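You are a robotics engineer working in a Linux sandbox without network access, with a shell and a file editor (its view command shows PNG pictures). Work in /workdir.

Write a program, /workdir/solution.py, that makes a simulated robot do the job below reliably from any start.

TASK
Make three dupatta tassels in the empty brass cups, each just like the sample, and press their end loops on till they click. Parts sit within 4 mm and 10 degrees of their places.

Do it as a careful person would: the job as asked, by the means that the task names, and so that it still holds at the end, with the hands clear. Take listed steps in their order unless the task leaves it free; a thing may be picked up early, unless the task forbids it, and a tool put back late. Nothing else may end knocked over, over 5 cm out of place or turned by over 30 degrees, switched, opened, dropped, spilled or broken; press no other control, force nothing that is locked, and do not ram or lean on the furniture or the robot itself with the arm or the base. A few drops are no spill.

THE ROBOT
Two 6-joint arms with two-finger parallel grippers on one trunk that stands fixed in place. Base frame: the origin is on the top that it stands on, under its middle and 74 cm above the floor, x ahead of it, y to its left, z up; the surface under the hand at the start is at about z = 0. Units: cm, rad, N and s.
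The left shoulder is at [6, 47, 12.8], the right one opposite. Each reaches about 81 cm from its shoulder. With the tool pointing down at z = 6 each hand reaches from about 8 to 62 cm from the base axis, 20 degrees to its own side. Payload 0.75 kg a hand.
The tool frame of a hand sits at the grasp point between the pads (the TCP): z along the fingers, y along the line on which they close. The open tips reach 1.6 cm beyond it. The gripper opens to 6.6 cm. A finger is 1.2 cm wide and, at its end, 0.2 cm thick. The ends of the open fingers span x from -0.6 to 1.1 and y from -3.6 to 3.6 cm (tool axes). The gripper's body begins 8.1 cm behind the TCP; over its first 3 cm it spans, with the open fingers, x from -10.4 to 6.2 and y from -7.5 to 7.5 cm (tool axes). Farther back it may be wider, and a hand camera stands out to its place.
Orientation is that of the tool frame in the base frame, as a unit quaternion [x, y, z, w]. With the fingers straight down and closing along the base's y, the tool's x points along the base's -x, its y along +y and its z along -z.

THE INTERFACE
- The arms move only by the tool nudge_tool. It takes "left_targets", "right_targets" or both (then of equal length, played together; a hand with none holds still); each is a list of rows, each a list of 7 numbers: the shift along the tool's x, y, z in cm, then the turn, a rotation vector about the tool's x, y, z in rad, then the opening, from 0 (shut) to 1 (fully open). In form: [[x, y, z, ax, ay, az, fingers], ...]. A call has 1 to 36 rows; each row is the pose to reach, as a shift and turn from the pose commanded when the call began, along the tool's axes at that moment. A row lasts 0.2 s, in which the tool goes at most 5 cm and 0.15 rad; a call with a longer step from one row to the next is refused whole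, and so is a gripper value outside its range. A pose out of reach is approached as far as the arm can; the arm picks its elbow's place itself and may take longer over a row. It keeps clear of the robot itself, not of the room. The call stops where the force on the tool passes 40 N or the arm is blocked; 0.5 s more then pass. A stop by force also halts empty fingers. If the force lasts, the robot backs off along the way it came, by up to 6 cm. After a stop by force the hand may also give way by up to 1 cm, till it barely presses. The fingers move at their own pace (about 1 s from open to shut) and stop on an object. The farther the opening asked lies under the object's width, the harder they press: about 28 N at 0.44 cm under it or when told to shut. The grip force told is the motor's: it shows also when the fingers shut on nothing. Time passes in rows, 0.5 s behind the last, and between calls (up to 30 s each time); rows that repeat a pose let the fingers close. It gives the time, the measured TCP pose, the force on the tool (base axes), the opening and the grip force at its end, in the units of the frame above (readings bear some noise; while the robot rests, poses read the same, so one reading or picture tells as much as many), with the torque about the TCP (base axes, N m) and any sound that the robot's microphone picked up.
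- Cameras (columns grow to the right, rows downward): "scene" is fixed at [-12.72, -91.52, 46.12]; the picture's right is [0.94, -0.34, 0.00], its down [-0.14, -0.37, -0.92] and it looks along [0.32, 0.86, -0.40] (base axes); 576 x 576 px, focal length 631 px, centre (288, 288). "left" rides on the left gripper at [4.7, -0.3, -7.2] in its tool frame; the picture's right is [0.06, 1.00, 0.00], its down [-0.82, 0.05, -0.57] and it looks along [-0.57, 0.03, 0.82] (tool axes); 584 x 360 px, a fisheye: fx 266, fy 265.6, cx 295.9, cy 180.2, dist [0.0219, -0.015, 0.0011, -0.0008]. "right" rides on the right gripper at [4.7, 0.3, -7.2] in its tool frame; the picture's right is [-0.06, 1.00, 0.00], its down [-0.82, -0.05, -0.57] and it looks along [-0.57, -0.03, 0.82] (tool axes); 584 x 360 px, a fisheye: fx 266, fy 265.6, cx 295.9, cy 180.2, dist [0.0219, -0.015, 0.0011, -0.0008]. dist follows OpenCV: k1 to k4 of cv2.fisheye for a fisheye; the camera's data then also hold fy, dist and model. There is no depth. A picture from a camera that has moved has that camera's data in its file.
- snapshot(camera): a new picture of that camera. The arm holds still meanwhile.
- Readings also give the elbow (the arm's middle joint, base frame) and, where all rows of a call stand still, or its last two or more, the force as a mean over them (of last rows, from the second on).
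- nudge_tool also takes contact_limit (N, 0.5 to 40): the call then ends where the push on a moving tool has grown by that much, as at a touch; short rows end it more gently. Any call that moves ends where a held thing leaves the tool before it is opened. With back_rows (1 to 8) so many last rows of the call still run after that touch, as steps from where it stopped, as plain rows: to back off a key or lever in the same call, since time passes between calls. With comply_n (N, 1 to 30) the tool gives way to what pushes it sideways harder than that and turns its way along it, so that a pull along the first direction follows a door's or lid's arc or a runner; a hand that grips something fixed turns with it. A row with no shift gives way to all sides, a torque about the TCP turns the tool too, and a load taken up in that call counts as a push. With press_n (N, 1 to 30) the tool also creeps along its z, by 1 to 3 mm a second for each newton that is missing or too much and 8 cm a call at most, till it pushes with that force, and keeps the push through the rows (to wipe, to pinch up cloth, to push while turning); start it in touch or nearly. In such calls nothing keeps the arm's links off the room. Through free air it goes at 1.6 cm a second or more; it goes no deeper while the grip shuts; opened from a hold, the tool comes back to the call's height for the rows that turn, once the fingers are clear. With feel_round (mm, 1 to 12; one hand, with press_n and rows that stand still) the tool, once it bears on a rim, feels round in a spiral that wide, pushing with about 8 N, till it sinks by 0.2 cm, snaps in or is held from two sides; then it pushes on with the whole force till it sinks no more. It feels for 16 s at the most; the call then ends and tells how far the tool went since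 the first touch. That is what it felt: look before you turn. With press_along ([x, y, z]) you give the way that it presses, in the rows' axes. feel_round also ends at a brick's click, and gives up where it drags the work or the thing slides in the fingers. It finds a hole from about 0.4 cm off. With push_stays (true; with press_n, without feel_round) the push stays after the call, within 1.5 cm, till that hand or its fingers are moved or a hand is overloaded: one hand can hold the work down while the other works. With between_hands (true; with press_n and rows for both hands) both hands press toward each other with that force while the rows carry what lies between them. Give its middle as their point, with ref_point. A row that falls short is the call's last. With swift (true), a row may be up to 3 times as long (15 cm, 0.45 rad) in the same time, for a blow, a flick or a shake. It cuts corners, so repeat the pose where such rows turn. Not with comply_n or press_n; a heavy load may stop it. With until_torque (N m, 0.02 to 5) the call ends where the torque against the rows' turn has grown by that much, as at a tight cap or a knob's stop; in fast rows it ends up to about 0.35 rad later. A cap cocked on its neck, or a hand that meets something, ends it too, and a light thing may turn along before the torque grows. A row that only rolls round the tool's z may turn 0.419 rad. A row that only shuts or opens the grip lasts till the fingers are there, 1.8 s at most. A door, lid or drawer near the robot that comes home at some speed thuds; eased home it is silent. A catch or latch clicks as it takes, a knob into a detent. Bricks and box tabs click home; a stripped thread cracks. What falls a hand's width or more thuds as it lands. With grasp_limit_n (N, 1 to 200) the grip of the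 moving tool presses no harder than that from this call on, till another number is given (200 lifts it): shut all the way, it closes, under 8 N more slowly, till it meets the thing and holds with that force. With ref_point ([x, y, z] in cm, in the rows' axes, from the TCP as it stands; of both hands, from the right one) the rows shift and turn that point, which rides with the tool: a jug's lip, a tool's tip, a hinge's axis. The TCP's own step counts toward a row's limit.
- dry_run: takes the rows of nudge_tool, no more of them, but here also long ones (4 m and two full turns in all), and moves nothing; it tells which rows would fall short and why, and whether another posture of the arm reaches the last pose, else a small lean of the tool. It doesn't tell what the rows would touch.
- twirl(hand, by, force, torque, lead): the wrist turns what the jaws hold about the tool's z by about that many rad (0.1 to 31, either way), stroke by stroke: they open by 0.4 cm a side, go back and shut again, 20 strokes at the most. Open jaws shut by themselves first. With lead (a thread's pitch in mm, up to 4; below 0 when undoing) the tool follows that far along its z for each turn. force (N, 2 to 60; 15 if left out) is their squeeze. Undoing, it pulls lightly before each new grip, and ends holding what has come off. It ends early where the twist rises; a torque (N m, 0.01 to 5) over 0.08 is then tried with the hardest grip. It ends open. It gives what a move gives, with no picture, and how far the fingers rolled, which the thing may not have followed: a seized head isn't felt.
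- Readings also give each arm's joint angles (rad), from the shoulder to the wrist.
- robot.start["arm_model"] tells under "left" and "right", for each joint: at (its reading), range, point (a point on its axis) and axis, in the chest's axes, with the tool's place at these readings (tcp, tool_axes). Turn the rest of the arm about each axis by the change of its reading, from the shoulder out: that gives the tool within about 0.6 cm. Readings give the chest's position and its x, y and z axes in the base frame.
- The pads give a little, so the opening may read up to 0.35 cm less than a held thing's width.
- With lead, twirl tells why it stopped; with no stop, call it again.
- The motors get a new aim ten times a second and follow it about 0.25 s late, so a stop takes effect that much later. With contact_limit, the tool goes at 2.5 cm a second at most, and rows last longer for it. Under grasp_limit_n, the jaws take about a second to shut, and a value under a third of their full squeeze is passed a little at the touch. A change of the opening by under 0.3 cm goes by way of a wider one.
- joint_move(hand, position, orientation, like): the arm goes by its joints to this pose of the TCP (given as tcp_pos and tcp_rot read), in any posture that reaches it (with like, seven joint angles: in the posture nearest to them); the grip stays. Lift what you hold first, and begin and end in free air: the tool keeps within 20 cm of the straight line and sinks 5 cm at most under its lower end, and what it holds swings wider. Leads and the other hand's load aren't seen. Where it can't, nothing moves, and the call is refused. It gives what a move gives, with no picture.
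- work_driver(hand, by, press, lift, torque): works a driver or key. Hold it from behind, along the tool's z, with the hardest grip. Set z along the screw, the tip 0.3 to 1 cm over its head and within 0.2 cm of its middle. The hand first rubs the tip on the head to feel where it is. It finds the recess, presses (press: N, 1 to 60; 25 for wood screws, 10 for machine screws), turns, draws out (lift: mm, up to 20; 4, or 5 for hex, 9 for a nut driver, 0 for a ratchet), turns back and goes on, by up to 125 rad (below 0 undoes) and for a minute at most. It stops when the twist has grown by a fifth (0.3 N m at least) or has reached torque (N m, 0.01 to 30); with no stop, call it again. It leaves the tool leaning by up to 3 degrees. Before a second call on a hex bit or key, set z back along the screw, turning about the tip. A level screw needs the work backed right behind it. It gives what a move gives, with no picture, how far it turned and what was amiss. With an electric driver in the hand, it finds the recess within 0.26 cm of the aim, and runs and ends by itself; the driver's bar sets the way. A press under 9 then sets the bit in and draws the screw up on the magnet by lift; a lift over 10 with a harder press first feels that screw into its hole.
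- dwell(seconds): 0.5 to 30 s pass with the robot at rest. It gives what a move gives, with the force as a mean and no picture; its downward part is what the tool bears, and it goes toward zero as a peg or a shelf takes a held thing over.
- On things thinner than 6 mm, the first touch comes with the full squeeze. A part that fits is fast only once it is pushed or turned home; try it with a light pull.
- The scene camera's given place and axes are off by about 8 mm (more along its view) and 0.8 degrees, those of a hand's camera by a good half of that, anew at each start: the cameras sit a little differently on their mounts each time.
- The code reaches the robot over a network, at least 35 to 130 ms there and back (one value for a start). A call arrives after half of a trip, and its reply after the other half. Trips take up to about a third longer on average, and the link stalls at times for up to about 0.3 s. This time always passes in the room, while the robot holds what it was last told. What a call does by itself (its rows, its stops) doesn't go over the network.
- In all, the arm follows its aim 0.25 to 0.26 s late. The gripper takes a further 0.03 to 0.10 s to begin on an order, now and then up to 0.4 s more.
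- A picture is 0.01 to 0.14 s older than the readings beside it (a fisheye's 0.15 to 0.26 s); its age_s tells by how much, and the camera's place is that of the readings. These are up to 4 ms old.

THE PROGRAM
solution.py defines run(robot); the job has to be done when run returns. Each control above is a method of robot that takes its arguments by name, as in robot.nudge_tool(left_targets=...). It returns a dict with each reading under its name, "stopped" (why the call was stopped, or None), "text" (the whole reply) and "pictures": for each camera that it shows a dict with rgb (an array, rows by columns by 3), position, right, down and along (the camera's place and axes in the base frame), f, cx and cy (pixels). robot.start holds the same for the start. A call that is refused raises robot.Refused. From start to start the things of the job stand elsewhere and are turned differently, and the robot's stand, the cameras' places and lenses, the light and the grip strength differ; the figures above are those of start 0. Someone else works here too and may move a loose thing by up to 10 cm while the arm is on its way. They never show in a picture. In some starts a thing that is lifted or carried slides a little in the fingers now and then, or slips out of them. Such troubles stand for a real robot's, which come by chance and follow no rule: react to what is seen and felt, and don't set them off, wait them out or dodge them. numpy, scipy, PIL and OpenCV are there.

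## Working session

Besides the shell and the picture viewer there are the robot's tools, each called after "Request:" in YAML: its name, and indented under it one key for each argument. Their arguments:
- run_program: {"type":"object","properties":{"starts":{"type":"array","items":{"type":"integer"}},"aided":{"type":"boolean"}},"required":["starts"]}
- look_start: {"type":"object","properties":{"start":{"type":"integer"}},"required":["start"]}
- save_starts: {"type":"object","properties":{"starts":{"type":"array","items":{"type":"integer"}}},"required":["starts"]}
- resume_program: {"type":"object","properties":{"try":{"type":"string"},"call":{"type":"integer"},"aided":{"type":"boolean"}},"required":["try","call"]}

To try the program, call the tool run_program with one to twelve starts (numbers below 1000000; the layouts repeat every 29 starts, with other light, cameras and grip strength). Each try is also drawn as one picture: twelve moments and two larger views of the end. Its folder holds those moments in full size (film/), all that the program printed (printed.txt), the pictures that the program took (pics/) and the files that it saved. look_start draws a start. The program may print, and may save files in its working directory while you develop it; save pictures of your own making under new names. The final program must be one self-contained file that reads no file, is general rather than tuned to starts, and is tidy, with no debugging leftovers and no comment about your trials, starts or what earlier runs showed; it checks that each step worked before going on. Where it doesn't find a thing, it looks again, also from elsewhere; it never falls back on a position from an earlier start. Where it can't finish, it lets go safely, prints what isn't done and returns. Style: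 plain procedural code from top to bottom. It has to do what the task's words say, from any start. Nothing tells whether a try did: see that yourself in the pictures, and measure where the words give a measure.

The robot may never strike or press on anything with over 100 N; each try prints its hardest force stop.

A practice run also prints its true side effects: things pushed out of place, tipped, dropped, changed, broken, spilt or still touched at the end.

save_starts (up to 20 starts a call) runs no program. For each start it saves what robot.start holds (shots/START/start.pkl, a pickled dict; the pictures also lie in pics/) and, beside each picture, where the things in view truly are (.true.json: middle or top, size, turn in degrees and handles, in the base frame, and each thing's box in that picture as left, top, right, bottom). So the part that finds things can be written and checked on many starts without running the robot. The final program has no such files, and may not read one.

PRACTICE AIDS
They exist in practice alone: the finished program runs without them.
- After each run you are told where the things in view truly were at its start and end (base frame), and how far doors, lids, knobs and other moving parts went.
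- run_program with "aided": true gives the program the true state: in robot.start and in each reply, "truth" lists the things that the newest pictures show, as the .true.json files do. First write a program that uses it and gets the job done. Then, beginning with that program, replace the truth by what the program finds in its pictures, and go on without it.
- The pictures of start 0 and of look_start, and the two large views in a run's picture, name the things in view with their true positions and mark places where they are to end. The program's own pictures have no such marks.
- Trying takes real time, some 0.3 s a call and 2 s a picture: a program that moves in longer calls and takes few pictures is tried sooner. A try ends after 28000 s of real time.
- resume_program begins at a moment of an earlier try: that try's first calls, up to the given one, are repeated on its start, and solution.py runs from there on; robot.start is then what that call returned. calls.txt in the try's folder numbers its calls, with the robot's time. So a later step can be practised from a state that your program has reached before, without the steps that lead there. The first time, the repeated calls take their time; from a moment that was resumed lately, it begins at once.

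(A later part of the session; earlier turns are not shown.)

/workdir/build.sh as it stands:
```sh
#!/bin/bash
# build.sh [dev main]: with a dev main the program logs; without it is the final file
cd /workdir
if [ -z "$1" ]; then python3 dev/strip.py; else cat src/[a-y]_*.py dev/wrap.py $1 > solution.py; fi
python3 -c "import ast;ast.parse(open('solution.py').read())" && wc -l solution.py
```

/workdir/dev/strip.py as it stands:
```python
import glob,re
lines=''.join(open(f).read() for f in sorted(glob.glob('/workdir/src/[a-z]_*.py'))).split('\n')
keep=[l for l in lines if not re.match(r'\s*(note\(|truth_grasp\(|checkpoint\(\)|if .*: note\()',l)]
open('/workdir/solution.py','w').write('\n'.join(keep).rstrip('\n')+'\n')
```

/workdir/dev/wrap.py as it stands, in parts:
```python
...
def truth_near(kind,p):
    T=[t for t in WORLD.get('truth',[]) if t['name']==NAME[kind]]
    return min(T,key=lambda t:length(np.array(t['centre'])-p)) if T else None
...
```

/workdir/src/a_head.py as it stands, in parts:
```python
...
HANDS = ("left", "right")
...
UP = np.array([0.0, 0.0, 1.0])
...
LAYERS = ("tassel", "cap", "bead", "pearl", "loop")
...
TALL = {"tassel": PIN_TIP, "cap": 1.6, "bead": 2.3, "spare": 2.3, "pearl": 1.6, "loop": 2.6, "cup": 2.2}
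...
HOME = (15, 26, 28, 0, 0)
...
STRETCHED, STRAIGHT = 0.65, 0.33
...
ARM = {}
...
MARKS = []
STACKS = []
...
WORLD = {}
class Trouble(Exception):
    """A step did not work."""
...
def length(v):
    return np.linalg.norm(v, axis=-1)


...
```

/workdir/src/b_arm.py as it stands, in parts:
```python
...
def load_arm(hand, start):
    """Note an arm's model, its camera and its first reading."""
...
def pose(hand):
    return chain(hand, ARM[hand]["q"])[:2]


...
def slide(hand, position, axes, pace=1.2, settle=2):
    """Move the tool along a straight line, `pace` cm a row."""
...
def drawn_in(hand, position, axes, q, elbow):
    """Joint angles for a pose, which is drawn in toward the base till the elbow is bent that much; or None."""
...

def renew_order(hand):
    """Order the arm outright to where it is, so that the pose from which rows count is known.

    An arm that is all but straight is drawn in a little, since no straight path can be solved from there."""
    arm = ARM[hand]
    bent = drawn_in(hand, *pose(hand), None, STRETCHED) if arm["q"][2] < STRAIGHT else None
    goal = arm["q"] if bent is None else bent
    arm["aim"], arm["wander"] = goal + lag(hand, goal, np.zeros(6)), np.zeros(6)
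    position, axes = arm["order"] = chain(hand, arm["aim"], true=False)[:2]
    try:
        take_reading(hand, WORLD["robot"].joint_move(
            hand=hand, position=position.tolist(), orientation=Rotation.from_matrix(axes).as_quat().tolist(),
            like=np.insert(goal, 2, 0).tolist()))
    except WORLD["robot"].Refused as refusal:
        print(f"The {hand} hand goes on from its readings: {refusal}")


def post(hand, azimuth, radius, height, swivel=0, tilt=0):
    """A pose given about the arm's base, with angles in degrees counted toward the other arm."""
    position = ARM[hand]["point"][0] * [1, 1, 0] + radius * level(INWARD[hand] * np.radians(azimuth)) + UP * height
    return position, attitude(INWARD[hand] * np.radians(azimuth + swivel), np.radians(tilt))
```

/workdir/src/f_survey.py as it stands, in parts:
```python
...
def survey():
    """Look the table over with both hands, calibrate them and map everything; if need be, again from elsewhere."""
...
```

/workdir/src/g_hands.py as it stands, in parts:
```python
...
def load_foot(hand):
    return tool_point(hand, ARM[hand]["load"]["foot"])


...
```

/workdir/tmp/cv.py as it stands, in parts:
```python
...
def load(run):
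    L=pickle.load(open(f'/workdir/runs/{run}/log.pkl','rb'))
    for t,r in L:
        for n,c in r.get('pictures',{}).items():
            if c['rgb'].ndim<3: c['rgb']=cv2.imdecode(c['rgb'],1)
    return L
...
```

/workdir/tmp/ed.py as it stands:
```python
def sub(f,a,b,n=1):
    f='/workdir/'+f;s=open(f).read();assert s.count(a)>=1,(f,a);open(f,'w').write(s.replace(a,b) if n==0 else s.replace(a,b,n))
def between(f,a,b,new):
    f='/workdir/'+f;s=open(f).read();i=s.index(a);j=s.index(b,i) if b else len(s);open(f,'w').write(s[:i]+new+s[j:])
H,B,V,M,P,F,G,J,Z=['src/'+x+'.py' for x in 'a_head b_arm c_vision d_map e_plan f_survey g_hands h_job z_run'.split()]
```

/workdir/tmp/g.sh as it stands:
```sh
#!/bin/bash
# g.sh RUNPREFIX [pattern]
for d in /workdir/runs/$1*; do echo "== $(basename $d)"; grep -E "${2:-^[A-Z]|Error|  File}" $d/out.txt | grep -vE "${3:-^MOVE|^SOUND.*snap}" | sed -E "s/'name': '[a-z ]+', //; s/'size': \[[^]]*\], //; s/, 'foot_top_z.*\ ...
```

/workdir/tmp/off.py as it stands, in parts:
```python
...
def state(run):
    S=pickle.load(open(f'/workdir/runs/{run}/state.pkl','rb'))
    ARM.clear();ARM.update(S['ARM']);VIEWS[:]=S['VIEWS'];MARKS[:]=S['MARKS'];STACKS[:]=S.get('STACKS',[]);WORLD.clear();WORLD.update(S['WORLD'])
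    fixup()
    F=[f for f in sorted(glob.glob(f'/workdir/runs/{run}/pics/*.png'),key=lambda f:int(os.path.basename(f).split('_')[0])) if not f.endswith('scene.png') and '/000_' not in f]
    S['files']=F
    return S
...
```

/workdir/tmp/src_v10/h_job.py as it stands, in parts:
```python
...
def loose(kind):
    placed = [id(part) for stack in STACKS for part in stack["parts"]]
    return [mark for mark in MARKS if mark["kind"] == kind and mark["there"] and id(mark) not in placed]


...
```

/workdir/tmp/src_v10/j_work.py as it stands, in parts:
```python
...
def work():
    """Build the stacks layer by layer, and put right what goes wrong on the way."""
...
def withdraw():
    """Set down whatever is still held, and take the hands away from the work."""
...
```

Request:
save_starts:
  starts: [1013,1042,1071,1100,1129,1158,1016,1045,1074,1103,1015,1044,1026,1055,1084,1019,1048,1031,1060,1018]

```text
shots/1013: start.pkl, pics/000_scene.true.json, pics/000_right.true.json, pics/000_left.true.json
shots/1042: start.pkl, pics/000_scene.true.json, pics/000_right.true.json, pics/000_left.true.json
shots/1071: start.pkl, pics/000_scene.true.json, pics/000_right.true.json, pics/000_left.true.json
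shots/1100: start.pkl, pics/000_scene.true.json, pics/000_right.true.json, pics/000_left.true.json
shots/1129: start.pkl, pics/000_scene.true.json, pics/000_right.true.json, pics/000_left.true.json
shots/1158: start.pkl, pics/000_scene.true.json, pics/000_right.true.json, pics/000_left.true.json
shots/1016: start.pkl, pics/000_scene.true.json, pics/000_right.true.json, pics/000_left.true.json
shots/1045: start.pkl, pics/000_scene.true.json, pics/000_right.true.json, pics/000_left.true.json
shots/1074: start.pkl, pics/000_scene.true.json, pics/000_right.true.json, pics/000_left.true.json
shots/1103: start.pkl, pics/000_scene.true.json, pics/000_right.true.json, pics/000_left.true.json
shots/1015: start.pkl, pics/000_scene.true.json, pics/000_right.true.json, pics/000_left.true.json
shots/1044: start.pkl, pics/000_scene.true.json, pics/000_right.true.json, pics/000_left.true.json
shots/1026: start.pkl, pics/000_scene.true.json, pics/000_right.true.json, pics/000_left.true.json
shots/1055: start.pkl, pics/000_scene.true.json, pics/000_right.true.json, pics/000_left.true.json
shots/1084: start.pkl, pics/000_scene.true.json, pics/000_right.true.json, pics/000_left.true.json
shots/1019: start.pkl, pics/000_scene.true.json, pics/000_right.true.json, pics/000_left.true.json
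shots/1048: start.pkl, pics/000_scene.true.json, pics/000_right.true.json, pics/000_left.true.json
shots/1031: start.pkl, pics/000_scene.true.json, pics/000_right.true.json, pics/000_left.true.json
shots/1060: start.pkl, pics/000_scene.true.json, pics/000_right.true.json, pics/000_left.true.json
shots/1018: start.pkl, pics/000_scene.true.json, pics/000_right.true.json, pics/000_left.true.json
```

```bash
cd /workdir && python3 - <<'E'
import pickle,glob,numpy as np
np.set_printoptions(precision=2,suppress=True,linewidth=200)
fs=sorted(glob.glob('shots/1???/start.pkl'),key=lambda f:int(f.split('/')[1])%29)
for f in fs:
    s=pickle.load(open(f,'rb'));n=int(f.split('/')[1])
    print(n,n%29,*[str(np.array(s[h+'_tcp_pos']))+' e=%.2f'%s[h+'_joint angles'][3] for h in('left','right')],'apart',np.linalg.norm(np.subtract(s['left_tcp_pos'],s['right_tcp_pos'])).round(1), 'bright',[int(np.median(s['pictures'][h]['rgb'])) for h in ('left','right')])
E
cat > dev/m11.py <<'E'
import os
def main(robot):
    global release
    WORLD['robot']=robot
    for h in HANDS: load_arm(h,robot.start)
    survey()
    start=int(os.getcwd().split('start')[-1].split('_')[0]);real=release;count=[0]
    if start>=1000:
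        WORLD['truth']=list(TRUTH.values())
        for m in MARKS:
            if m['there'] and m['kind'] in LAYERS:
                t=truth_near(m['kind'],m['foot']+UP*TALL[m['kind']]/2);e=np.array(t['centre'])-UP*TALL[m['kind']]/2-m['foot']
                print('MARK' if length(e)>.7 else ' mark',m['kind'],m['foot'],e)
        print('DONE',[len(loose(k)) for k in LAYERS]);return
    def faulty(hand):
        if ARM[hand]['load']['kind']=='loop' and load_foot(hand)[2]>9:
            count[0]+=1
            if count[0]==2: real(hand)
            raise Trouble('INJECTED after loop')
        real(hand)
    if start in (239,): release=faulty
    try: work()
    finally:
        withdraw();print('DONE',[len(s['parts']) for s in STACKS])
E
./build.sh dev/m11.py
```

```text
1015 0 [29.   -0.3  22.52] e=0.20 [ 28.99 -30.17  33.06] e=1.43 apart 31.7 bright [79, 75]
1044 0 [39.66 46.98 28.55] e=1.44 [ 33.56 -30.46  29.05] e=1.48 apart 77.7 bright [69, 55]
1016 1 [35.04  5.59 22.45] e=0.67 [ 29.86 -29.33  32.09] e=1.44 apart 36.6 bright [75, 69]
1074 1 [28.99  1.12 22.46] e=0.57 [ 31.75 -27.27  29.58] e=1.45 apart 29.4 bright [79, 51]
1045 1 [28.9   3.   25.79] e=0.52 [ 38.42 -30.44  22.68] e=1.55 apart 34.9 bright [81, 79]
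1103 1 [28.95  2.04 22.45] e=0.69 [ 27.88 -21.91  31.  ] e=1.35 apart 25.5 bright [100, 77]
1018 3 [34.75  7.17 25.25] e=0.64 [ 28.09 -21.64  31.43] e=1.32 apart 30.2 bright [76, 70]
1019 4 [39.71 47.05 30.48] e=1.36 [ 32.28 -46.72  31.  ] e=1.59 apart 94.1 bright [71, 65]
1048 4 [39.56 47.03 20.45] e=1.73 [ 28.19 -40.23  34.39] e=1.53 apart 89.1 bright [84, 63]
1055 11 [28.94  2.04 22.39] e=0.69 [ 39.27 -40.97  27.39] e=1.48 apart 44.5 bright [80, 69]
1084 11 [28.76  3.68 26.13] e=0.58 [ 29.98 -29.18  30.45] e=1.50 apart 33.2 bright [80, 80]
1026 11 [28.97  0.49 22.32] e=0.48 [ 38.2  -38.52  28.04] e=1.48 apart 40.5 bright [80, 59]
1031 16 [28.97  1.28 22.47] e=0.59 [ 27.58 -35.05  31.32] e=1.62 apart 37.4 bright [80, 68]
1060 16 [39.69 46.96 29.35] e=1.41 [ 36.25 -38.93  29.71] e=1.48 apart 86.0 bright [82, 58]
1129 27 [26.74 23.21 31.68] e=1.39 [28.96 -1.8  25.54] e=0.26 apart 25.8 bright [118, 95]
1071 27 [30.86 32.27 24.81] e=1.75 [ 39.58 -46.96  20.47] e=1.73 apart 79.8 bright [98, 59]
1013 27 [27.61 22.19 30.93] e=1.37 [28.77 -3.89 26.67] e=0.56 apart 26.5 bright [82, 64]
1100 27 [29.19 29.94 29.23] e=1.59 [28.87 -3.14 27.04] e=0.36 apart 33.2 bright [136, 93]
1042 27 [37.67 36.95 26.6 ] e=1.54 [28.87 -2.7  22.46] e=0.75 apart 40.8 bright [87, 88]
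1158 27 [31.91 31.13 30.66] e=1.48 [29.03 -0.58 22.44] e=0.49 apart 32.9 bright [90, 76]
2398 solution.py
```

Request:
run_program:
  starts: [230,239,1015,1129,1100,1026,1048,1071]
  aided: true

```text
start 230: the program ran to its end; ended at 817 s after 604 calls; force stops 0; side effects: none; picture: runs/029_start230/film.png
truly, at the start (base frame, cm): silk tassel middle [33.9, 43.2, 7.2], turned -91.0 degrees; bell cap middle [13.2, -13.1, 0.8], turned -170.0 degrees; large bead middle [35.0, -37.4, 1.2], turned -5.0 degrees; pearl bead middle [36.6, -24.4, 1.2], turned 11.0 degrees; silk tassel middle [33.8, 37.4, 7.2], turned -91.0 degrees; bell cap middle [28.3, -8.5, 1.2], turned -89.0 degrees; large bead middle [26.3, 24.9, 1.2], turned 18.0 degrees; pearl bead middle [28.1, 3.4, 0.8], turned 122.0 degrees; silk tassel middle [33.6, 31.6, 7.2], turned -91.0 degrees; bell cap middle [26.5, 16.5, 0.8], turned -43.0 degrees; large bead middle [14.9, -33.2, 1.2], turned -76.0 degrees; pearl bead middle [12.6, -1.7, 0.8], turned 120.0 degrees; end loop middle [51.5, 4.3, 1.3], turned -29.0 degrees; end loop middle [42.9, -20.1, 1.7], turned 171.0 degrees; end loop middle [32.2, 15.5, 1.3], turned -104.0 degrees; spare bead middle [34.9, -10.0, 1.6], turned -87.0 degrees
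truly, at the end (base frame, cm): silk tassel middle [37.5, 3.0, 8.2], turned -124.0 degrees; bell cap middle [37.5, 17.0, 9.2], turned -133.0 degrees; large bead middle [37.6, 3.1, 11.2], turned 36.0 degrees; pearl bead middle [37.5, 3.1, 13.1], turned 34.0 degrees; silk tassel middle [37.4, 10.0, 8.2], turned -122.0 degrees; bell cap middle [37.4, 3.0, 9.2], turned -59.0 degrees; large bead middle [37.4, 17.0, 11.2], turned 23.0 degrees; pearl bead middle [37.4, 10.0, 13.1], turned 137.0 degrees; silk tassel middle [37.4, 17.0, 8.2], turned -105.0 degrees; bell cap middle [37.4, 10.1, 9.2], turned -32.0 degrees; large bead middle [37.4, 10.0, 11.2], turned -138.0 degrees; pearl bead middle [37.4, 17.0, 13.1], turned -157.0 degrees; end loop middle [37.4, 10.0, 15.2], turned -85.0 degrees; end loop middle [37.5, 3.0, 15.2], turned -90.0 degrees; end loop middle [37.4, 17.0, 15.2], turned -87.0 degrees; tassel stand middle [33.6, 37.4, 1.2], turned -91.0 degrees

start 239: the program ran to its end; ended at 743 s after 540 calls; force stops 0; side effects: none; picture: runs/029_start239/film.png
truly, at the start (base frame, cm): silk tassel middle [26.3, 30.1, 7.2], turned -58.0 degrees; bell cap middle [6.4, -14.9, 0.8], turned -149.0 degrees; large bead middle [36.0, -44.7, 1.6], turned 136.0 degrees; pearl bead middle [32.1, -33.6, 1.2], turned -112.0 degrees; silk tassel middle [29.3, 25.2, 7.2], turned -58.0 degrees; bell cap middle [34.3, -52.7, 0.8], turned 177.0 degrees; large bead middle [22.8, 0.0, 1.2], turned 133.0 degrees; pearl bead middle [19.0, -6.3, 0.8], turned -26.0 degrees; silk tassel middle [32.4, 20.3, 7.2], turned -58.0 degrees; bell cap middle [40.9, -14.9, 0.8], turned 80.0 degrees; large bead middle [39.2, -34.4, 1.6], turned 17.0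 degrees; pearl bead middle [44.6, -6.3, 0.8], turned -37.0 degrees; end loop middle [48.7, -14.3, 1.3], turned 76.0 degrees; end loop middle [21.2, -52.4, 1.3], turned -82.0 degrees; end loop middle [23.8, -9.5, 1.3], turned 155.0 degrees; spare bead middle [32.9, -26.6, 1.2], turned -90.0 degrees
truly, at the end (base frame, cm): silk tassel middle [32.5, -12.0, 8.2], turned -81.0 degrees; bell cap middle [32.5, -5.0, 9.2], turned 178.0 degrees; large bead middle [32.5, -5.0, 11.2], turned -80.0 degrees; pearl bead middle [32.5, 2.1, 13.1], turned -77.0 degrees; silk tassel middle [32.5, -5.0, 8.2], turned -78.0 degrees; bell cap middle [32.5, -12.1, 9.2], turned -128.0 degrees; large bead middle [32.5, 2.1, 11.2], turned 147.0 degrees; pearl bead middle [32.6, -5.1, 13.1], turned -13.0 degrees; silk tassel middle [32.5, 2.0, 8.2], turned -73.0 degrees; bell cap middle [32.4, 2.1, 9.2], turned 62.0 degrees; large bead middle [32.5, -12.0, 11.2], turned 66.0 degrees; pearl bead middle [32.5, -12.0, 13.1], turned -31.0 degrees; end loop middle [32.5, 2.0, 15.2], turned 92.0 degrees; end loop middle [32.5, -5.0, 15.2], turned 87.0 degrees; end loop middle [32.5, -12.0, 15.2], turned 93.0 degrees; spare bead middle [23.3, -43.4, 1.6], turned -90.0 degrees

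start 1015: the program ran to its end; ended at 77 s after 52 calls; force stops 0; side effects: none; picture: runs/029_start1015/film.png
truly, at the start (base frame, cm): silk tassel middle [12.7, 33.3, 7.2], turned -92.0 degrees; bell cap middle [37.8, -34.5, 0.8], turned 45.0 degrees; large bead middle [5.5, -12.2, 1.2], turned -20.0 degrees; pearl bead middle [24.2, -47.6, 0.8], turned 19.0 degrees; silk tassel middle [12.5, 27.5, 7.2], turned -92.0 degrees; bell cap middle [26.3, -31.9, 1.2], turned 71.0 degrees; large bead middle [38.4, -13.4, 1.2], turned 138.0 degrees; pearl bead middle [29.2, -39.7, 1.2], turned -141.0 degrees; silk tassel middle [12.3, 21.7, 7.2], turned -92.0 degrees; bell cap middle [16.3, -1.9, 0.8], turned -82.0 degrees; large bead middle [35.0, -1.9, 1.2], turned -129.0 degrees; pearl bead middle [11.3, -12.0, 0.8], turned 1.0 degrees; end loop middle [30.2, -33.0, 1.7], turned -71.0 degrees; end loop middle [33.8, -40.5, 1.7], turned -132.0 degrees; end loop middle [1.5, -16.7, 1.3], turned 129.0 degrees; spare bead middle [27.9, -21.6, 1.2], turned -90.0 degrees
truly, at the end (base frame, cm): bell cap middle [37.8, -34.5, 0.8], turned 45.0 degrees; large bead middle [5.5, -12.2, 1.2], turned -20.0 degrees; pearl bead middle [24.2, -47.6, 0.8], turned 19.0 degrees; silk tassel middle [12.5, 27.5, 7.2], turned -92.0 degrees; bell cap middle [26.3, -31.9, 1.2], turned 71.0 degrees; large bead middle [38.4, -13.4, 1.2], turned 138.0 degrees; pearl bead middle [29.2, -39.7, 1.2], turned -141.0 degrees; silk tassel middle [12.3, 21.7, 7.2], turned -92.0 degrees; bell cap middle [16.3, -1.9, 0.8], turned -82.0 degrees; large bead middle [35.0, -1.9, 1.2], turned -129.0 degrees; pearl bead middle [11.3, -12.0, 0.8], turned 1.0 degrees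; end loop middle [30.2, -33.0, 1.7], turned -71.0 degrees; end loop middle [33.8, -40.5, 1.7], turned -132.0 degrees; end loop middle [1.5, -16.7, 1.3], turned 129.0 degrees; ball of yarn middle [53.1, -44.5, 10.5], turned -73.0 degrees; ball of yarn middle [48.1, -36.9, 4.7], turned -97.0 degrees

start 1129: the program ran to its end; ended at 71 s after 54 calls; force stops 0; side effects: none; picture: runs/029_start1129/film.png
truly, at the start (base frame, cm): silk tassel middle [33.9, 43.2, 7.2], turned -91.0 degrees; bell cap middle [13.2, -13.1, 0.8], turned -170.0 degrees; large bead middle [35.0, -37.4, 1.2], turned -5.0 degrees; pearl bead middle [36.6, -24.4, 1.2], turned 11.0 degrees; silk tassel middle [33.7, 37.4, 7.2], turned -91.0 degrees; bell cap middle [28.3, -8.5, 1.2], turned -89.0 degrees; large bead middle [26.3, 24.9, 1.2], turned 18.0 degrees; pearl bead middle [28.1, 3.4, 0.8], turned 122.0 degrees; silk tassel middle [33.6, 31.6, 7.2], turned -91.0 degrees; bell cap middle [26.5, 16.5, 0.8], turned -43.0 degrees; large bead middle [14.9, -33.2, 1.2], turned -76.0 degrees; pearl bead middle [12.6, -1.7, 0.8], turned 120.0 degrees; end loop middle [51.5, 4.4, 1.3], turned -29.0 degrees; end loop middle [42.9, -20.0, 1.7], turned 171.0 degrees; end loop middle [32.2, 15.5, 1.3], turned -104.0 degrees; spare bead middle [34.9, -10.0, 1.6], turned -87.0 degrees
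truly, at the end (base frame, cm): silk tassel middle [33.9, 43.2, 7.2], turned -91.0 degrees; bell cap middle [13.2, -13.1, 0.8], turned -170.0 degrees; large bead middle [35.0, -37.4, 1.2], turned -5.0 degrees; pearl bead middle [36.6, -24.4, 1.2], turned 11.0 degrees; silk tassel middle [33.7, 37.4, 7.2], turned -91.0 degrees; bell cap middle [28.3, -8.5, 1.2], turned -89.0 degrees; large bead middle [26.3, 24.9, 1.2], turned 18.0 degrees; pearl bead middle [28.1, 3.4, 0.8], turned 122.0 degrees; silk tassel middle [33.6, 31.6, 7.2], turned -91.0 degrees; bell cap middle [26.5, 16.5, 0.8], turned -43.0 degrees; large bead middle [14.9, -33.2, 1.2], turned -76.0 degrees; pearl bead middle [12.6, -1.7, 0.8], turned 120.0 degrees; end loop middle [51.5, 4.4, 1.3], turned -29.0 degrees; end loop middle [42.9, -20.0, 1.7], turned 171.0 degrees; end loop middle [32.2, 15.5, 1.3], turned -104.0 degrees; tassel stand middle [33.7, 37.4, 1.2], turned -91.0 degrees

start 1100: the program ran to its end; ended at 76 s after 54 calls; force stops 0; side effects: none; picture: runs/029_start1100/film.png
truly, at the start (base frame, cm): silk tassel middle [33.9, 43.2, 7.2], turned -91.0 degrees; bell cap middle [13.2, -13.1, 0.8], turned -170.0 degrees; large bead middle [35.0, -37.4, 1.2], turned -5.0 degrees; pearl bead middle [36.6, -24.4, 1.2], turned 11.0 degrees; silk tassel middle [33.7, 37.4, 7.2], turned -91.0 degrees; bell cap middle [28.3, -8.5, 1.2], turned -89.0 degrees; large bead middle [26.3, 24.9, 1.2], turned 18.0 degrees; pearl bead middle [28.1, 3.4, 0.8], turned 122.0 degrees; silk tassel middle [33.6, 31.6, 7.2], turned -91.0 degrees; bell cap middle [26.5, 16.5, 0.8], turned -43.0 degrees; large bead middle [14.9, -33.2, 1.2], turned -76.0 degrees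; pearl bead middle [12.6, -1.7, 0.8], turned 120.0 degrees; end loop middle [51.5, 4.4, 1.3], turned -29.0 degrees; end loop middle [42.9, -20.0, 1.7], turned 171.0 degrees; end loop middle [32.2, 15.5, 1.3], turned -104.0 degrees; spare bead middle [34.9, -10.0, 1.6], turned -87.0 degrees
truly, at the end (base frame, cm): silk tassel middle [33.9, 43.2, 7.2], turned -91.0 degrees; bell cap middle [13.2, -13.1, 0.8], turned -170.0 degrees; large bead middle [35.0, -37.4, 1.2], turned -5.0 degrees; pearl bead middle [36.6, -24.4, 1.2], turned 11.0 degrees; silk tassel middle [33.7, 37.4, 7.2], turned -91.0 degrees; bell cap middle [28.3, -8.5, 1.2], turned -89.0 degrees; large bead middle [26.3, 24.9, 1.2], turned 18.0 degrees; pearl bead middle [28.1, 3.4, 0.8], turned 122.0 degrees; silk tassel middle [33.6, 31.6, 7.2], turned -91.0 degrees; bell cap middle [26.5, 16.5, 0.8], turned -43.0 degrees; large bead middle [14.9, -33.2, 1.2], turned -76.0 degrees; pearl bead middle [12.6, -1.7, 0.8], turned 120.0 degrees; end loop middle [51.5, 4.4, 1.3], turned -29.0 degrees; end loop middle [42.9, -20.0, 1.7], turned 171.0 degrees; end loop middle [32.2, 15.5, 1.3], turned -104.0 degrees; tassel stand middle [33.7, 37.4, 1.2], turned -91.0 degrees

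start 1026: the program ran to its end; ended at 73 s after 54 calls; force stops 0; side effects: none; picture: runs/029_start1026/film.png
truly, at the start (base frame, cm): silk tassel middle [23.6, 31.7, 7.2], turned -89.0 degrees; bell cap middle [30.2, -10.8, 0.8], turned -52.0 degrees; large bead middle [39.6, -46.3, 1.2], turned 160.0 degrees; pearl bead middle [53.1, -12.6, 0.8], turned -111.0 degrees; silk tassel middle [23.7, 25.9, 7.2], turned -89.0 degrees; bell cap middle [47.7, 2.4, 0.8], turned 2.0 degrees; large bead middle [17.9, -36.4, 1.2], turned 126.0 degrees; pearl bead middle [49.8, -8.2, 0.8], turned -128.0 degrees; silk tassel middle [23.8, 20.1, 7.2], turned -89.0 degrees; bell cap middle [9.0, -17.6, 0.8], turned -152.0 degrees; large bead middle [26.6, -26.5, 1.6], turned -112.0 degrees; pearl bead middle [22.3, -48.2, 0.8], turned 9.0 degrees; end loop middle [47.8, -32.9, 1.3], turned 25.0 degrees; end loop middle [48.6, -39.1, 1.3], turned -122.0 degrees; end loop middle [40.0, -32.3, 1.7], turned 57.0 degrees; spare bead middle [28.3, -38.4, 1.6], turned -90.0 degrees
truly, at the end (base frame, cm): silk tassel middle [23.6, 31.7, 7.2], turned -89.0 degrees; bell cap middle [30.2, -10.8, 0.8], turned -52.0 degrees; large bead middle [39.6, -46.3, 1.2], turned 160.0 degrees; pearl bead middle [53.1, -12.6, 0.8], turned -111.0 degrees; silk tassel middle [23.7, 25.9, 7.2], turned -89.0 degrees; bell cap middle [47.7, 2.4, 0.8], turned 2.0 degrees; large bead middle [17.9, -36.4, 1.2], turned 126.0 degrees; pearl bead middle [49.8, -8.2, 0.8], turned -128.0 degrees; silk tassel middle [23.8, 20.1, 7.2], turned -89.0 degrees; bell cap middle [9.0, -17.6, 0.8], turned -152.0 degrees; large bead middle [26.6, -26.5, 1.6], turned -112.0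 degrees; pearl bead middle [22.3, -48.2, 0.8], turned 9.0 degrees; end loop middle [47.8, -32.9, 1.3], turned 25.0 degrees; end loop middle [48.6, -39.1, 1.3], turned -122.0 degrees; end loop middle [40.0, -32.3, 1.7], turned 57.0 degrees; spare bead middle [28.3, -38.4, 1.6], turned -90.0 degrees

start 1048: the program ran to its end; ended at 69 s after 54 calls; force stops 0; side effects: none; picture: runs/029_start1048/film.png
truly, at the start (base frame, cm): silk tassel middle [12.5, 34.7, 7.2], turned -78.0 degrees; bell cap middle [19.7, -26.1, 1.2], turned -29.0 degrees; large bead middle [15.5, -6.3, 1.2], turned 62.0 degrees; pearl bead middle [34.2, -48.6, 0.8], turned -130.0 degrees; silk tassel middle [13.7, 29.0, 7.2], turned -78.0 degrees; bell cap middle [9.4, -8.6, 0.8], turned -148.0 degrees; large bead middle [39.5, -14.2, 1.2], turned 0.0 degrees; pearl bead middle [34.9, -7.9, 0.8], turned 53.0 degrees; silk tassel middle [14.9, 23.3, 7.2], turned -78.0 degrees; bell cap middle [7.0, -23.2, 0.8], turned 172.0 degrees; large bead middle [41.3, -5.2, 1.2], turned 70.0 degrees; pearl bead middle [25.0, -36.9, 1.2], turned -118.0 degrees; end loop middle [33.2, -34.8, 1.7], turned -160.0 degrees; end loop middle [38.4, -49.7, 1.3], turned -12.0 degrees; end loop middle [14.4, -2.0, 1.3], turned 63.0 degrees; magnifying glass middle [56.5, 48.0, 0.9], turned -65.0 degrees
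truly, at the end (base frame, cm): silk tassel middle [12.5, 34.7, 7.2], turned -78.0 degrees; bell cap middle [19.7, -26.1, 1.2], turned -29.0 degrees; large bead middle [15.5, -6.3, 1.2], turned 62.0 degrees; pearl bead middle [34.2, -48.6, 0.8], turned -130.0 degrees; silk tassel middle [13.7, 29.0, 7.2], turned -78.0 degrees; bell cap middle [9.4, -8.6, 0.8], turned -148.0 degrees; large bead middle [39.5, -14.2, 1.2], turned 0.0 degrees; pearl bead middle [34.9, -7.9, 0.8], turned 53.0 degrees; silk tassel middle [14.9, 23.3, 7.2], turned -78.0 degrees; bell cap middle [7.0, -23.2, 0.8], turned 172.0 degrees; large bead middle [41.3, -5.2, 1.2], turned 70.0 degrees; pearl bead middle [25.0, -36.9, 1.2], turned -118.0 degrees; end loop middle [33.2, -34.8, 1.7], turned -160.0 degrees; end loop middle [38.4, -49.7, 1.3], turned -12.0 degrees; end loop middle [14.4, -2.0, 1.3], turned 63.0 degrees; ball of yarn middle [53.1, -44.4, 10.5], turned -73.0 degrees

start 1071: the program ran to its end; ended at 69 s after 54 calls; force stops 0; side effects: none; picture: runs/029_start1071/film.png
truly, at the start (base frame, cm): silk tassel middle [33.9, 43.2, 7.2], turned -91.0 degrees; bell cap middle [13.2, -13.1, 0.8], turned -170.0 degrees; large bead middle [35.0, -37.4, 1.2], turned -5.0 degrees; pearl bead middle [36.6, -24.4, 1.2], turned 11.0 degrees; silk tassel middle [33.8, 37.4, 7.2], turned -91.0 degrees; bell cap middle [28.3, -8.5, 1.2], turned -89.0 degrees; large bead middle [26.3, 24.9, 1.2], turned 18.0 degrees; pearl bead middle [28.1, 3.4, 0.8], turned 122.0 degrees; silk tassel middle [33.6, 31.6, 7.2], turned -91.0 degrees; bell cap middle [26.5, 16.5, 0.8], turned -43.0 degrees; large bead middle [14.9, -33.2, 1.2], turned -76.0 degrees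; pearl bead middle [12.6, -1.7, 0.8], turned 120.0 degrees; end loop middle [51.5, 4.3, 1.3], turned -29.0 degrees; end loop middle [42.9, -20.1, 1.7], turned 171.0 degrees; end loop middle [32.2, 15.5, 1.3], turned -104.0 degrees; ball of yarn middle [58.6, -42.1, 5.3], turned 106.0 degrees
truly, at the end (base frame, cm): silk tassel middle [33.9, 43.2, 7.2], turned -91.0 degrees; bell cap middle [13.2, -13.1, 0.8], turned -170.0 degrees; large bead middle [35.0, -37.4, 1.2], turned -5.0 degrees; pearl bead middle [36.6, -24.4, 1.2], turned 11.0 degrees; silk tassel middle [33.8, 37.4, 7.2], turned -91.0 degrees; bell cap middle [28.3, -8.5, 1.2], turned -89.0 degrees; large bead middle [26.3, 24.9, 1.2], turned 18.0 degrees; pearl bead middle [28.1, 3.4, 0.8], turned 122.0 degrees; silk tassel middle [33.6, 31.6, 7.2], turned -91.0 degrees; bell cap middle [26.5, 16.5, 0.8], turned -43.0 degrees; large bead middle [14.9, -33.2, 1.2], turned -76.0 degrees; pearl bead middle [12.6, -1.7, 0.8], turned 120.0 degrees; end loop middle [51.5, 4.3, 1.3], turned -29.0 degrees; end loop middle [42.9, -20.1, 1.7], turned 171.0 degrees; end loop middle [32.2, 15.5, 1.3], turned -104.0 degrees; tassel stand middle [33.8, 37.4, 1.2], turned -91.0 degrees
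```

```bash
cd /workdir; W=170 tmp/g.sh 029 'TROUBLE|Setback|Looking|goes on|MARK|MISSED|TURNED|RAKE|LOAD NOT|CAME ALONG|thud|DONE|Error|STOPPED|REVIEWED|cups|rack|sample'; head -6 runs/029_start230/calls.txt runs/029_start1015/calls.txt; ls -d runs/02[7-9]*
```

```text
== 029_start1015
STOPPED 2 stopped in row 21 (left hand): the arm was blocked
Looking again: the left hand was stopped: stopped in row 21 (left hand): the arm was blocked
 cups 0.18981123
 rack 0.5147176
 sample 0.39647615
DONE [3, 3, 3, 3, 3]
== 029_start1026
 cups 0.12740883
 rack 0.5459813
 sample 0.35569867
DONE [3, 3, 3, 3, 3]
== 029_start1048
 cups 0.17698571
 rack 0.54369795
 sample 0.3240603
DONE [3, 3, 3, 3, 3]
== 029_start1071
 cups 0.15696615
 rack 0.60770035
 sample 0.35454825
MARK cap [27.8 -9.06 0.35] [0.5 0.56 0.05]
MARK loop [ 42.33 -20.71 0.41] [ 0.57 0.61 -0.01]
MARK pearl [ 35.88 -25. 0.42] [ 0.72 0.6 -0.02]
MARK bead [ 34.22 -37.94 -0.01] [0.78 0.54 0.06]
MARK loop [51.17 3.64 0. ] [ 0.33 0.66 -0. ]
MARK bead [ 14.16 -33.62 -0. ] [0.74 0.42 0.05]
DONE [3, 3, 3, 3, 3]
== 029_start1100
 cups 0.105419934
 rack 0.60839343
 sample 0.36865234
MARK cap [27.82 -9.04 0.34] [0.48 0.54 0.06]
MARK loop [ 42.38 -20.68 0.41] [ 0.52 0.68 -0.01]
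MARK pearl [ 35.91 -24.96 0.42] [ 0.69 0.56 -0.02]
MARK loop [51.22 3.66 0. ] [ 0.28 0.74 -0. ]
MARK bead [ 34.25 -37.92 -0.01] [0.75 0.52 0.06]
MARK bead [ 14.18 -33.57 -0. ] [0.72 0.37 0.05]
DONE [3, 3, 3, 3, 3]
== 029_start1129
 cups 0.14259443
 rack 0.6047307
 sample 0.3731227
MARK cap [27.79 -9.02 0.33] [0.51 0.52 0.07]
MARK loop [ 42.32 -20.65 0.41] [ 0.58 0.65 -0.01]
MARK pearl [ 35.87 -24.95 0.42] [ 0.73 0.55 -0.02]
MARK loop [51.13 3.71 0. ] [ 0.37 0.69 -0. ]
MARK bead [ 34.22 -37.9 -0.01] [0.78 0.5 0.06]
MARK bead [ 14.16 -33.59 -0. ] [0.74 0.39 0.05]
DONE [3, 3, 3, 3, 3]
== 029_start230
STOPPED 5 stopped in row 20 (right hand): the arm was blocked
Looking again: the right hand was stopped: stopped in row 20 (right hand): the arm was blocked
STOPPED 10 stopped in row 18 (right hand): the arm was blocked
Looking again: the right hand was stopped: stopped in row 18 (right hand): the arm was blocked
 cups 0.15568033
 rack 0.5931153
 sample 0.38943094
TROUBLE a cap is not where it was 262.4 call 182 pic 48
Setback: a cap is not where it was
RAKE [27.8 -9.05 0.35] right 18 45.122255646902495 0.3609433060483744 call 227 pic 59
MISSED bead [ 0.03 0.03 -0.12] | T-e [ 0.53 0.74 -0.13] tilt 0 call 292 pic 75
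TURNED bead 7 | T-e [0.76 0.3 0.15] tilt 0 call 360 pic 91
TURNED bead 6 | T-e [0.39 0.35 0.16] tilt 7 call 362 pic 92
DONE [5, 5, 5]
== 029_start239
 cups 0.21319985
 rack 0.58693475
 sample 0.405299
TURNED tassel 8 | T-e [0.48 0.17 0.37] tilt 3 call 67 pic 28
MISSED cap [-0.05 0.08 0.08] | T-e [0.31 0.46 0.02] tilt 0 call 225 pic 62
TURNED bead 7 | T-e [0.28 0.31 0.03] tilt 6 call 258 pic 71
TROUBLE a loop is not where it was 579.7 call 435 pic 112
Setback: a loop is not where it was
Setback: INJECTED after loop
Setback: INJECTED after loop
Setback: INJECTED after loop
DONE [5, 5, 5]
==> runs/029_start230/calls.txt <==
1 0.8 s joint_move
2 2.6 s nudge_tool
3 3.4 s joint_move
4 4.8 s joint_move
5 9.9 s nudge_tool
6 10.7 s joint_move

==> runs/029_start1015/calls.txt <==
1 1.3 s joint_move
2 6.7 s nudge_tool
3 8.3 s joint_move
4 12.7 s nudge_tool
5 13.6 s joint_move
6 14.4 s joint_move
runs/029_start1015
runs/029_start1026
runs/029_start1048
runs/029_start1071
runs/029_start1100
runs/029_start1129
runs/029_start230
runs/029_start239
```

View /workdir/runs/029_start230/film.png

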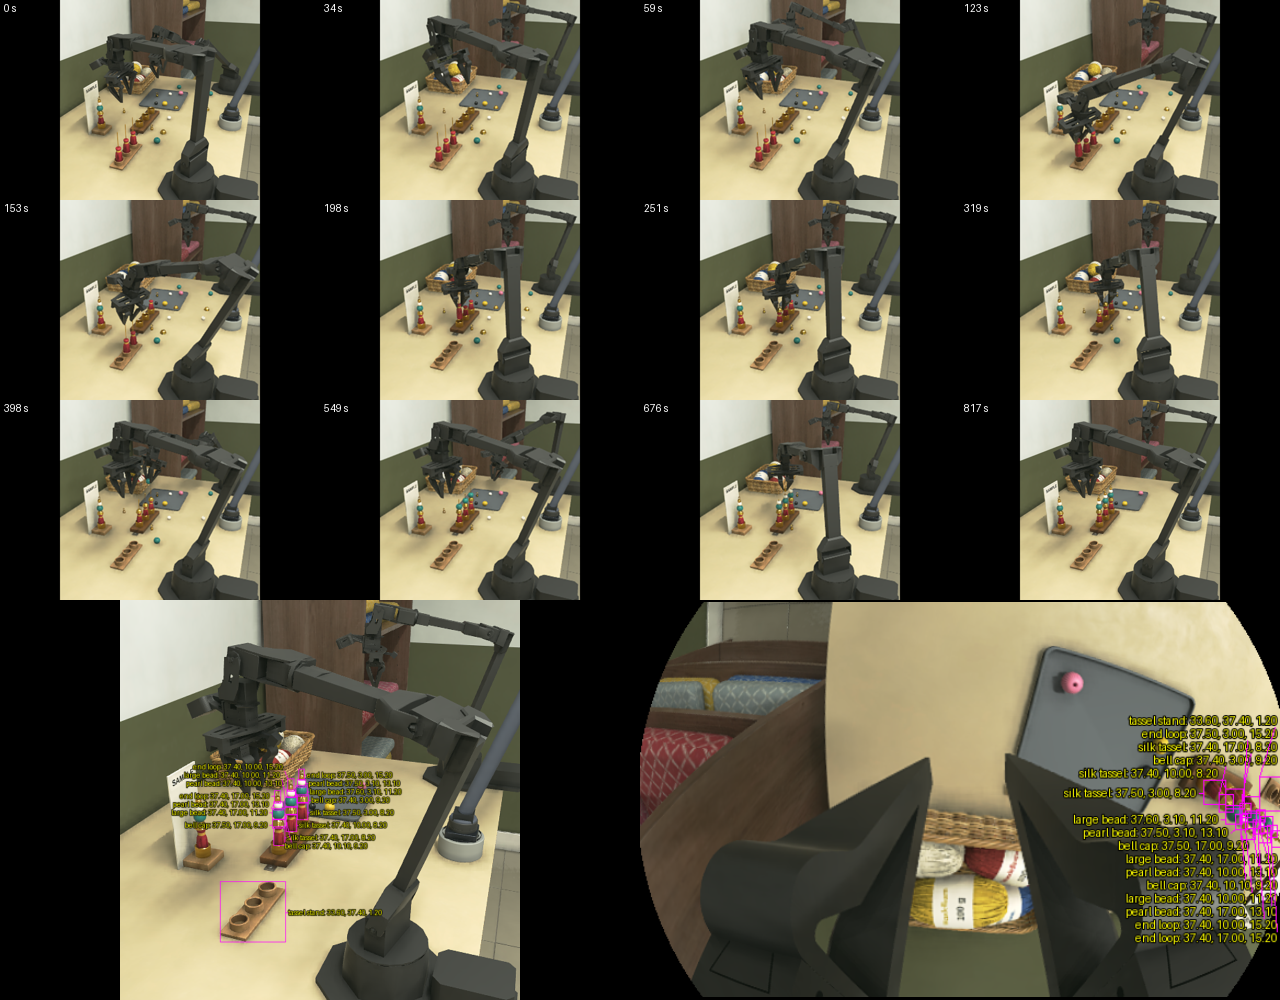

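```bash
cd /workdir && python3 - <<'E'
import pickle,numpy as np
np.set_printoptions(precision=2,suppress=True,linewidth=220)
for r,h,n in(('029_start230','right',16),('029_start1015','left',8),('029_start1129','right',7),('029_start1100','right',7)):
    S=pickle.load(open(f'runs/{r}/state.pkl','rb'));print(r)
    for i,(name,k,rep,aims) in enumerate(S['CALLS'][:n],1):
        if k.get('hand',h)!=h or (name=='nudge_tool' and h+'_targets' not in k) or name=='snapshot': continue
        print(i,name,np.array(k.get('position',[])),np.array(k.get('like',[])),len(k.get(h+'_targets',[])),'->',np.array(rep[h+'_tcp_pos']),np.array(rep[h+'_joint angles']),np.array(rep[h+'_force']),rep['stopped'])
        if i in(1,4,5) and r!='029_start1100': print('     ',rep['text'][:500].replace('\n',' | '))
E
```

```text
029_start230
4 joint_move [34.22 -4.86 22.49] [0.98 0.63 0.   0.68 0.   1.86 0.98] 0 -> [34.77 -3.98 22.16] [0.98 0.95 0.   0.03 0.01 2.21 0.98] [ 8.6 12.7 11.8] None
      time_s: 4.8 | left_tcp_pos: [31.05, 40.26, 28.0] | left_tcp_rot: [0.131, 0.991, 0.0, -0.001] | left_force: [1.4, -0.2, 1.7] | left_moment: [0.11, 0.22, 0.03] | left_grip_width: 6.61 | left_finger_force: 0.2 | left_joint angles: [0.264, -0.314, 0.0, 1.724, 0.0, 1.733, 0.0] | left_elbow: [2.53, 47.79, 43.22] | right_tcp_pos: [34.77, -3.98, 22.16] | right_tcp_rot: [-0.001, 1.0, -0.02, -0.016] | right_force: [8.6, 12.7, 11.8] | right_moment: [0.29, -0.09, 0.03] | right_grip_width: 6.61 | right_finger_force: 0.0 | right_joint ang
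5 nudge_tool [] [] 20 -> [ 44.31 -14.5   28.41] [0.7  0.83 0.   0.03 0.   2.21 0.55] [3.1 1.8 3.2] stopped in row 20 (right hand): the arm was blocked; the commanded pose is now the measured one
      time_s: 9.9 | left_tcp_pos: [31.07, 40.26, 28.0] | left_tcp_rot: [0.131, 0.991, 0.0, 0.0] | left_force: [-2.5, 0.0, -3.1] | left_mean force: [0.87, -0.26, 0.96] | left_moment: [0.02, -0.15, 0.0] | left_grip_width: 6.61 | left_finger_force: 0.0 | left_joint angles: [0.262, -0.316, 0.0, 1.726, 0.0, 1.733, 0.0] | left_elbow: [2.53, 47.79, 43.22] | right_tcp_pos: [44.31, -14.5, 28.41] | right_tcp_rot: [-0.075, 0.996, 0.022, 0.03] | right_force: [3.1, 1.8, 3.2] | right_mean force: [0.93, 1.44, -6.33] | right_moment: [0.08, -0.1
9 joint_move [ 42.55 -16.    29.67] [0.7  0.48 0.   0.69 0.   1.9  0.55] 0 -> [ 44.23 -14.61  28.58] [0.7  0.81 0.   0.07 0.   2.2  0.55] [6.1 5.4 3.2] None
10 nudge_tool [] [] 18 -> [ 45.77 -17.08  29.92] [0.64 0.8  0.   0.03 0.01 2.21 0.47] [6.7 4.2 6. ] stopped in row 18 (right hand): the arm was blocked; the commanded pose is now the measured one
14 joint_move [ 43.9  -18.48  31.15] [0.64 0.45 0.   0.68 0.   1.9  0.47] 0 -> [ 45.55 -17.26  29.59] [0.64 0.78 0.   0.08 0.01 2.21 0.47] [ -6.5  -5.5 -11.9] None
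15 nudge_tool [] [] 18 -> [ 31.27 -40.22  27.97] [ 0.26 -0.31  0.    1.72  0.    1.73  0.01] [10.3  4.4  4.8] None
16 joint_move [ 31.21 -40.24  28.41] [ 0.26 -0.31  0.    1.72  0.    1.73  0.  ] 0 -> [ 31.26 -40.22  27.96] [ 0.26 -0.31  0.    1.72  0.    1.73  0.01] [ 0.  -0.1 -0.8] None
029_start1015
1 joint_move [28.04  1.67 23.93] [ 1.12  0.61  0.    0.68 -0.    1.87  1.12] 0 -> [28.6   0.68 23.57] [ 1.12  0.92  0.    0.03 -0.    2.21  1.12] [  6.7 -13.3  11.4] None
      time_s: 1.3 | left_tcp_pos: [28.6, 0.68, 23.57] | left_tcp_rot: [-0.001, 1.0, 0.01, -0.004] | left_force: [6.7, -13.3, 11.4] | left_moment: [-0.3, -0.08, -0.07] | left_grip_width: 6.61 | left_finger_force: 0.1 | left_joint angles: [1.119, 0.922, 0.0, 0.031, -0.003, 2.21, 1.117] | left_elbow: [17.77, 22.1, 26.41] | right_tcp_pos: [29.03, -30.18, 33.05] | right_tcp_rot: [-0.001, 1.0, -0.003, -0.004] | right_force: [2.1, 1.9, 4.5] | right_moment: [-0.12, 0.3, 0.07] | right_grip_width: 6.58 | right_finger_force: 0.0 | right_join
2 nudge_tool [] [] 21 -> [40.51 10.82 29.18] [ 0.81  0.81  0.    0.02 -0.    2.21  0.67] [ 0.7 -0.9  0.7] stopped in row 21 (left hand): the arm was blocked; the commanded pose is now the measured one
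3 joint_move [38.9  12.51 30.42] [ 0.81  0.47  0.    0.69 -0.    1.9   0.67] 0 -> [40.17 11.13 29.7 ] [ 0.81  0.78  0.    0.07 -0.    2.21  0.67] [ 5.5 -6.4  6.6] None
4 nudge_tool [] [] 19 -> [31.09 40.34 27.93] [ 0.26 -0.31  0.    1.73  0.    1.73 -0.  ] [ 8.7 -3.2  4.5] None
      time_s: 12.7 | left_tcp_pos: [31.09, 40.34, 27.93] | left_tcp_rot: [0.13, 0.992, 0.0, -0.001] | left_force: [8.7, -3.2, 4.5] | left_mean force: [8.91, -3.16, 4.67] | left_moment: [-0.16, -0.23, 0.05] | left_grip_width: 6.61 | left_finger_force: 0.0 | left_joint angles: [0.26, -0.314, 0.0, 1.726, 0.0, 1.733, -0.002] | left_elbow: [2.57, 48.02, 42.88] | right_tcp_pos: [29.02, -30.17, 33.01] | right_tcp_rot: [-0.001, 1.0, -0.003, -0.004] | right_force: [1.3, 0.1, 1.3] | right_mean force: [1.49, 0.69, 1.62] | right_moment: [-0
5 joint_move [31.03 40.35 28.37] [ 0.26 -0.31  0.    1.73 -0.    1.73 -0.  ] 0 -> [31.11 40.33 27.92] [ 0.26 -0.31  0.    1.73  0.    1.73 -0.  ] [ 6.  -1.2  6.5] None
      time_s: 13.6 | left_tcp_pos: [31.11, 40.33, 27.92] | left_tcp_rot: [0.13, 0.992, 0.0, 0.0] | left_force: [6.0, -1.2, 6.5] | left_moment: [0.03, 0.25, -0.01] | left_grip_width: 6.61 | left_finger_force: 0.2 | left_joint angles: [0.26, -0.314, 0.0, 1.726, 0.0, 1.731, -0.002] | left_elbow: [2.57, 48.02, 42.88] | right_tcp_pos: [29.02, -30.17, 33.01] | right_tcp_rot: [-0.001, 1.0, -0.003, -0.004] | right_force: [1.5, 1.0, 1.1] | right_moment: [-0.04, 0.15, 0.05] | right_grip_width: 6.58 | right_finger_force: 0.1 | right_joint an
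029_start1129
4 joint_move [27.93 -3.82 26.84] [1.1  0.55 0.   0.67 0.   1.93 1.1 ] 0 -> [28.24 -3.32 24.59] [ 1.1   0.57  0.    0.66 -0.    1.94  1.1 ] [11.9 22.8 11.6] None
      time_s: 5.2 | left_tcp_pos: [31.1, 40.38, 27.94] | left_tcp_rot: [0.13, 0.992, 0.002, 0.001] | left_force: [3.0, -0.1, 1.8] | left_moment: [0.05, 0.09, 0.01] | left_grip_width: 6.6 | left_finger_force: 0.0 | left_joint angles: [0.26, -0.316, 0.0, 1.728, -0.003, 1.73, -0.002] | left_elbow: [2.32, 47.92, 43.42] | right_tcp_pos: [28.24, -3.32, 24.59] | right_tcp_rot: [-0.002, 1.0, -0.014, -0.006] | right_force: [11.9, 22.8, 11.6] | right_moment: [-0.3, 0.06, 0.01] | right_grip_width: 6.6 | right_finger_force: 0.0 | right_joint 
5 nudge_tool [] [] 15 -> [ 31.09 -40.2   27.94] [ 0.26 -0.31  0.    1.72  0.    1.73  0.  ] [9.7 3.7 5.3] None
      time_s: 8.8 | left_tcp_pos: [31.1, 40.39, 27.94] | left_tcp_rot: [0.13, 0.992, 0.002, 0.001] | left_force: [1.6, 0.5, 2.5] | left_mean force: [1.76, -0.78, 2.13] | left_moment: [0.1, 0.31, 0.06] | left_grip_width: 6.6 | left_finger_force: 0.1 | left_joint angles: [0.26, -0.316, 0.0, 1.728, -0.003, 1.73, -0.002] | left_elbow: [2.32, 47.92, 43.42] | right_tcp_pos: [31.09, -40.2, 27.94] | right_tcp_rot: [-0.129, 0.992, 0.001, -0.002] | right_force: [9.7, 3.7, 5.3] | right_mean force: [9.56, 3.63, 4.95] | right_moment: [-0.01,
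6 joint_move [ 31.03 -40.21  28.38] [ 0.26 -0.31  0.    1.72  0.    1.73  0.  ] 0 -> [ 31.08 -40.21  27.93] [ 0.26 -0.31  0.    1.73  0.    1.73  0.  ] [ 0.8 -0.4 -1.4] None
029_start1100
4 joint_move [28.71 -3.43 28.38] [1.09 0.69 0.   0.36 0.   2.11 1.09] 0 -> [28.83 -3.14 27.1 ] [1.09 0.69 0.   0.36 0.   2.11 1.09] [-2.8 -5.6 -4.3] None
5 nudge_tool [] [] 33 -> [ 31.09 -40.19  27.91] [ 0.27 -0.31  0.    1.73 -0.    1.73  0.01] [9.5 3.6 5.1] None
6 joint_move [ 31.03 -40.21  28.34] [ 0.27 -0.31  0.    1.73 -0.    1.73  0.01] 0 -> [ 31.11 -40.19  27.89] [ 0.27 -0.31  0.    1.73 -0.    1.73  0.01] [2.4 2.  3.5] None
```

```bash
cd /workdir/tmp && cat > e3.py <<'E'
from ed import *
between(B,'def renew_order','''    goal = arm["q"] if bent''','''def renew_order(hand, least=STRAIGHT):
    """Order the arm outright to where it is, so that the pose from which rows count is known.

    If the elbow is bent by less than `least`, the hand is drawn in so far that only a well bent arm gets there."""
    arm, (position, axes) = ARM[hand], pose(hand)
    bent = drawn_in(hand, position + 3 * UP, axes, None, 2 * STRETCHED) if arm["q"][2] < least else None
''')
sub(F,'''                renew_order(hand)
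                slide''','''                renew_order(hand, STRETCHED)
                slide''')
E
python3 e3.py && cd .. && cat > dev/m12.py <<'E'
def main(robot):
    WORLD['robot']=robot
    for h in HANDS: load_arm(h,robot.start)
    for hand in HANDS:
        print('Q0',hand,ARM[hand]['q'],pose(hand)[0])
        renew_order(hand, STRETCHED)
        print('Q1',hand,ARM[hand]['q'],pose(hand)[0],ARM[hand]['aim'])
        slide(hand, *post(hand, *HOME), pace=3.0)
        renew_order(hand)
        print('Q2',hand,ARM[hand]['q'],pose(hand)[0])
E
./build.sh dev/m12.py; python3 -c "
print([29*k+l for k in range(70,80) for l in (0,27)]); print([29*k+l for k in range(80,87) for l in (0,27,11)][:20])"
```

```text
2384 solution.py
[2030, 2057, 2059, 2086, 2088, 2115, 2117, 2144, 2146, 2173, 2175, 2202, 2204, 2231, 2233, 2260, 2262, 2289, 2291, 2318]
[2320, 2347, 2331, 2349, 2376, 2360, 2378, 2405, 2389, 2407, 2434, 2418, 2436, 2463, 2447, 2465, 2492, 2476, 2494, 2521]
```

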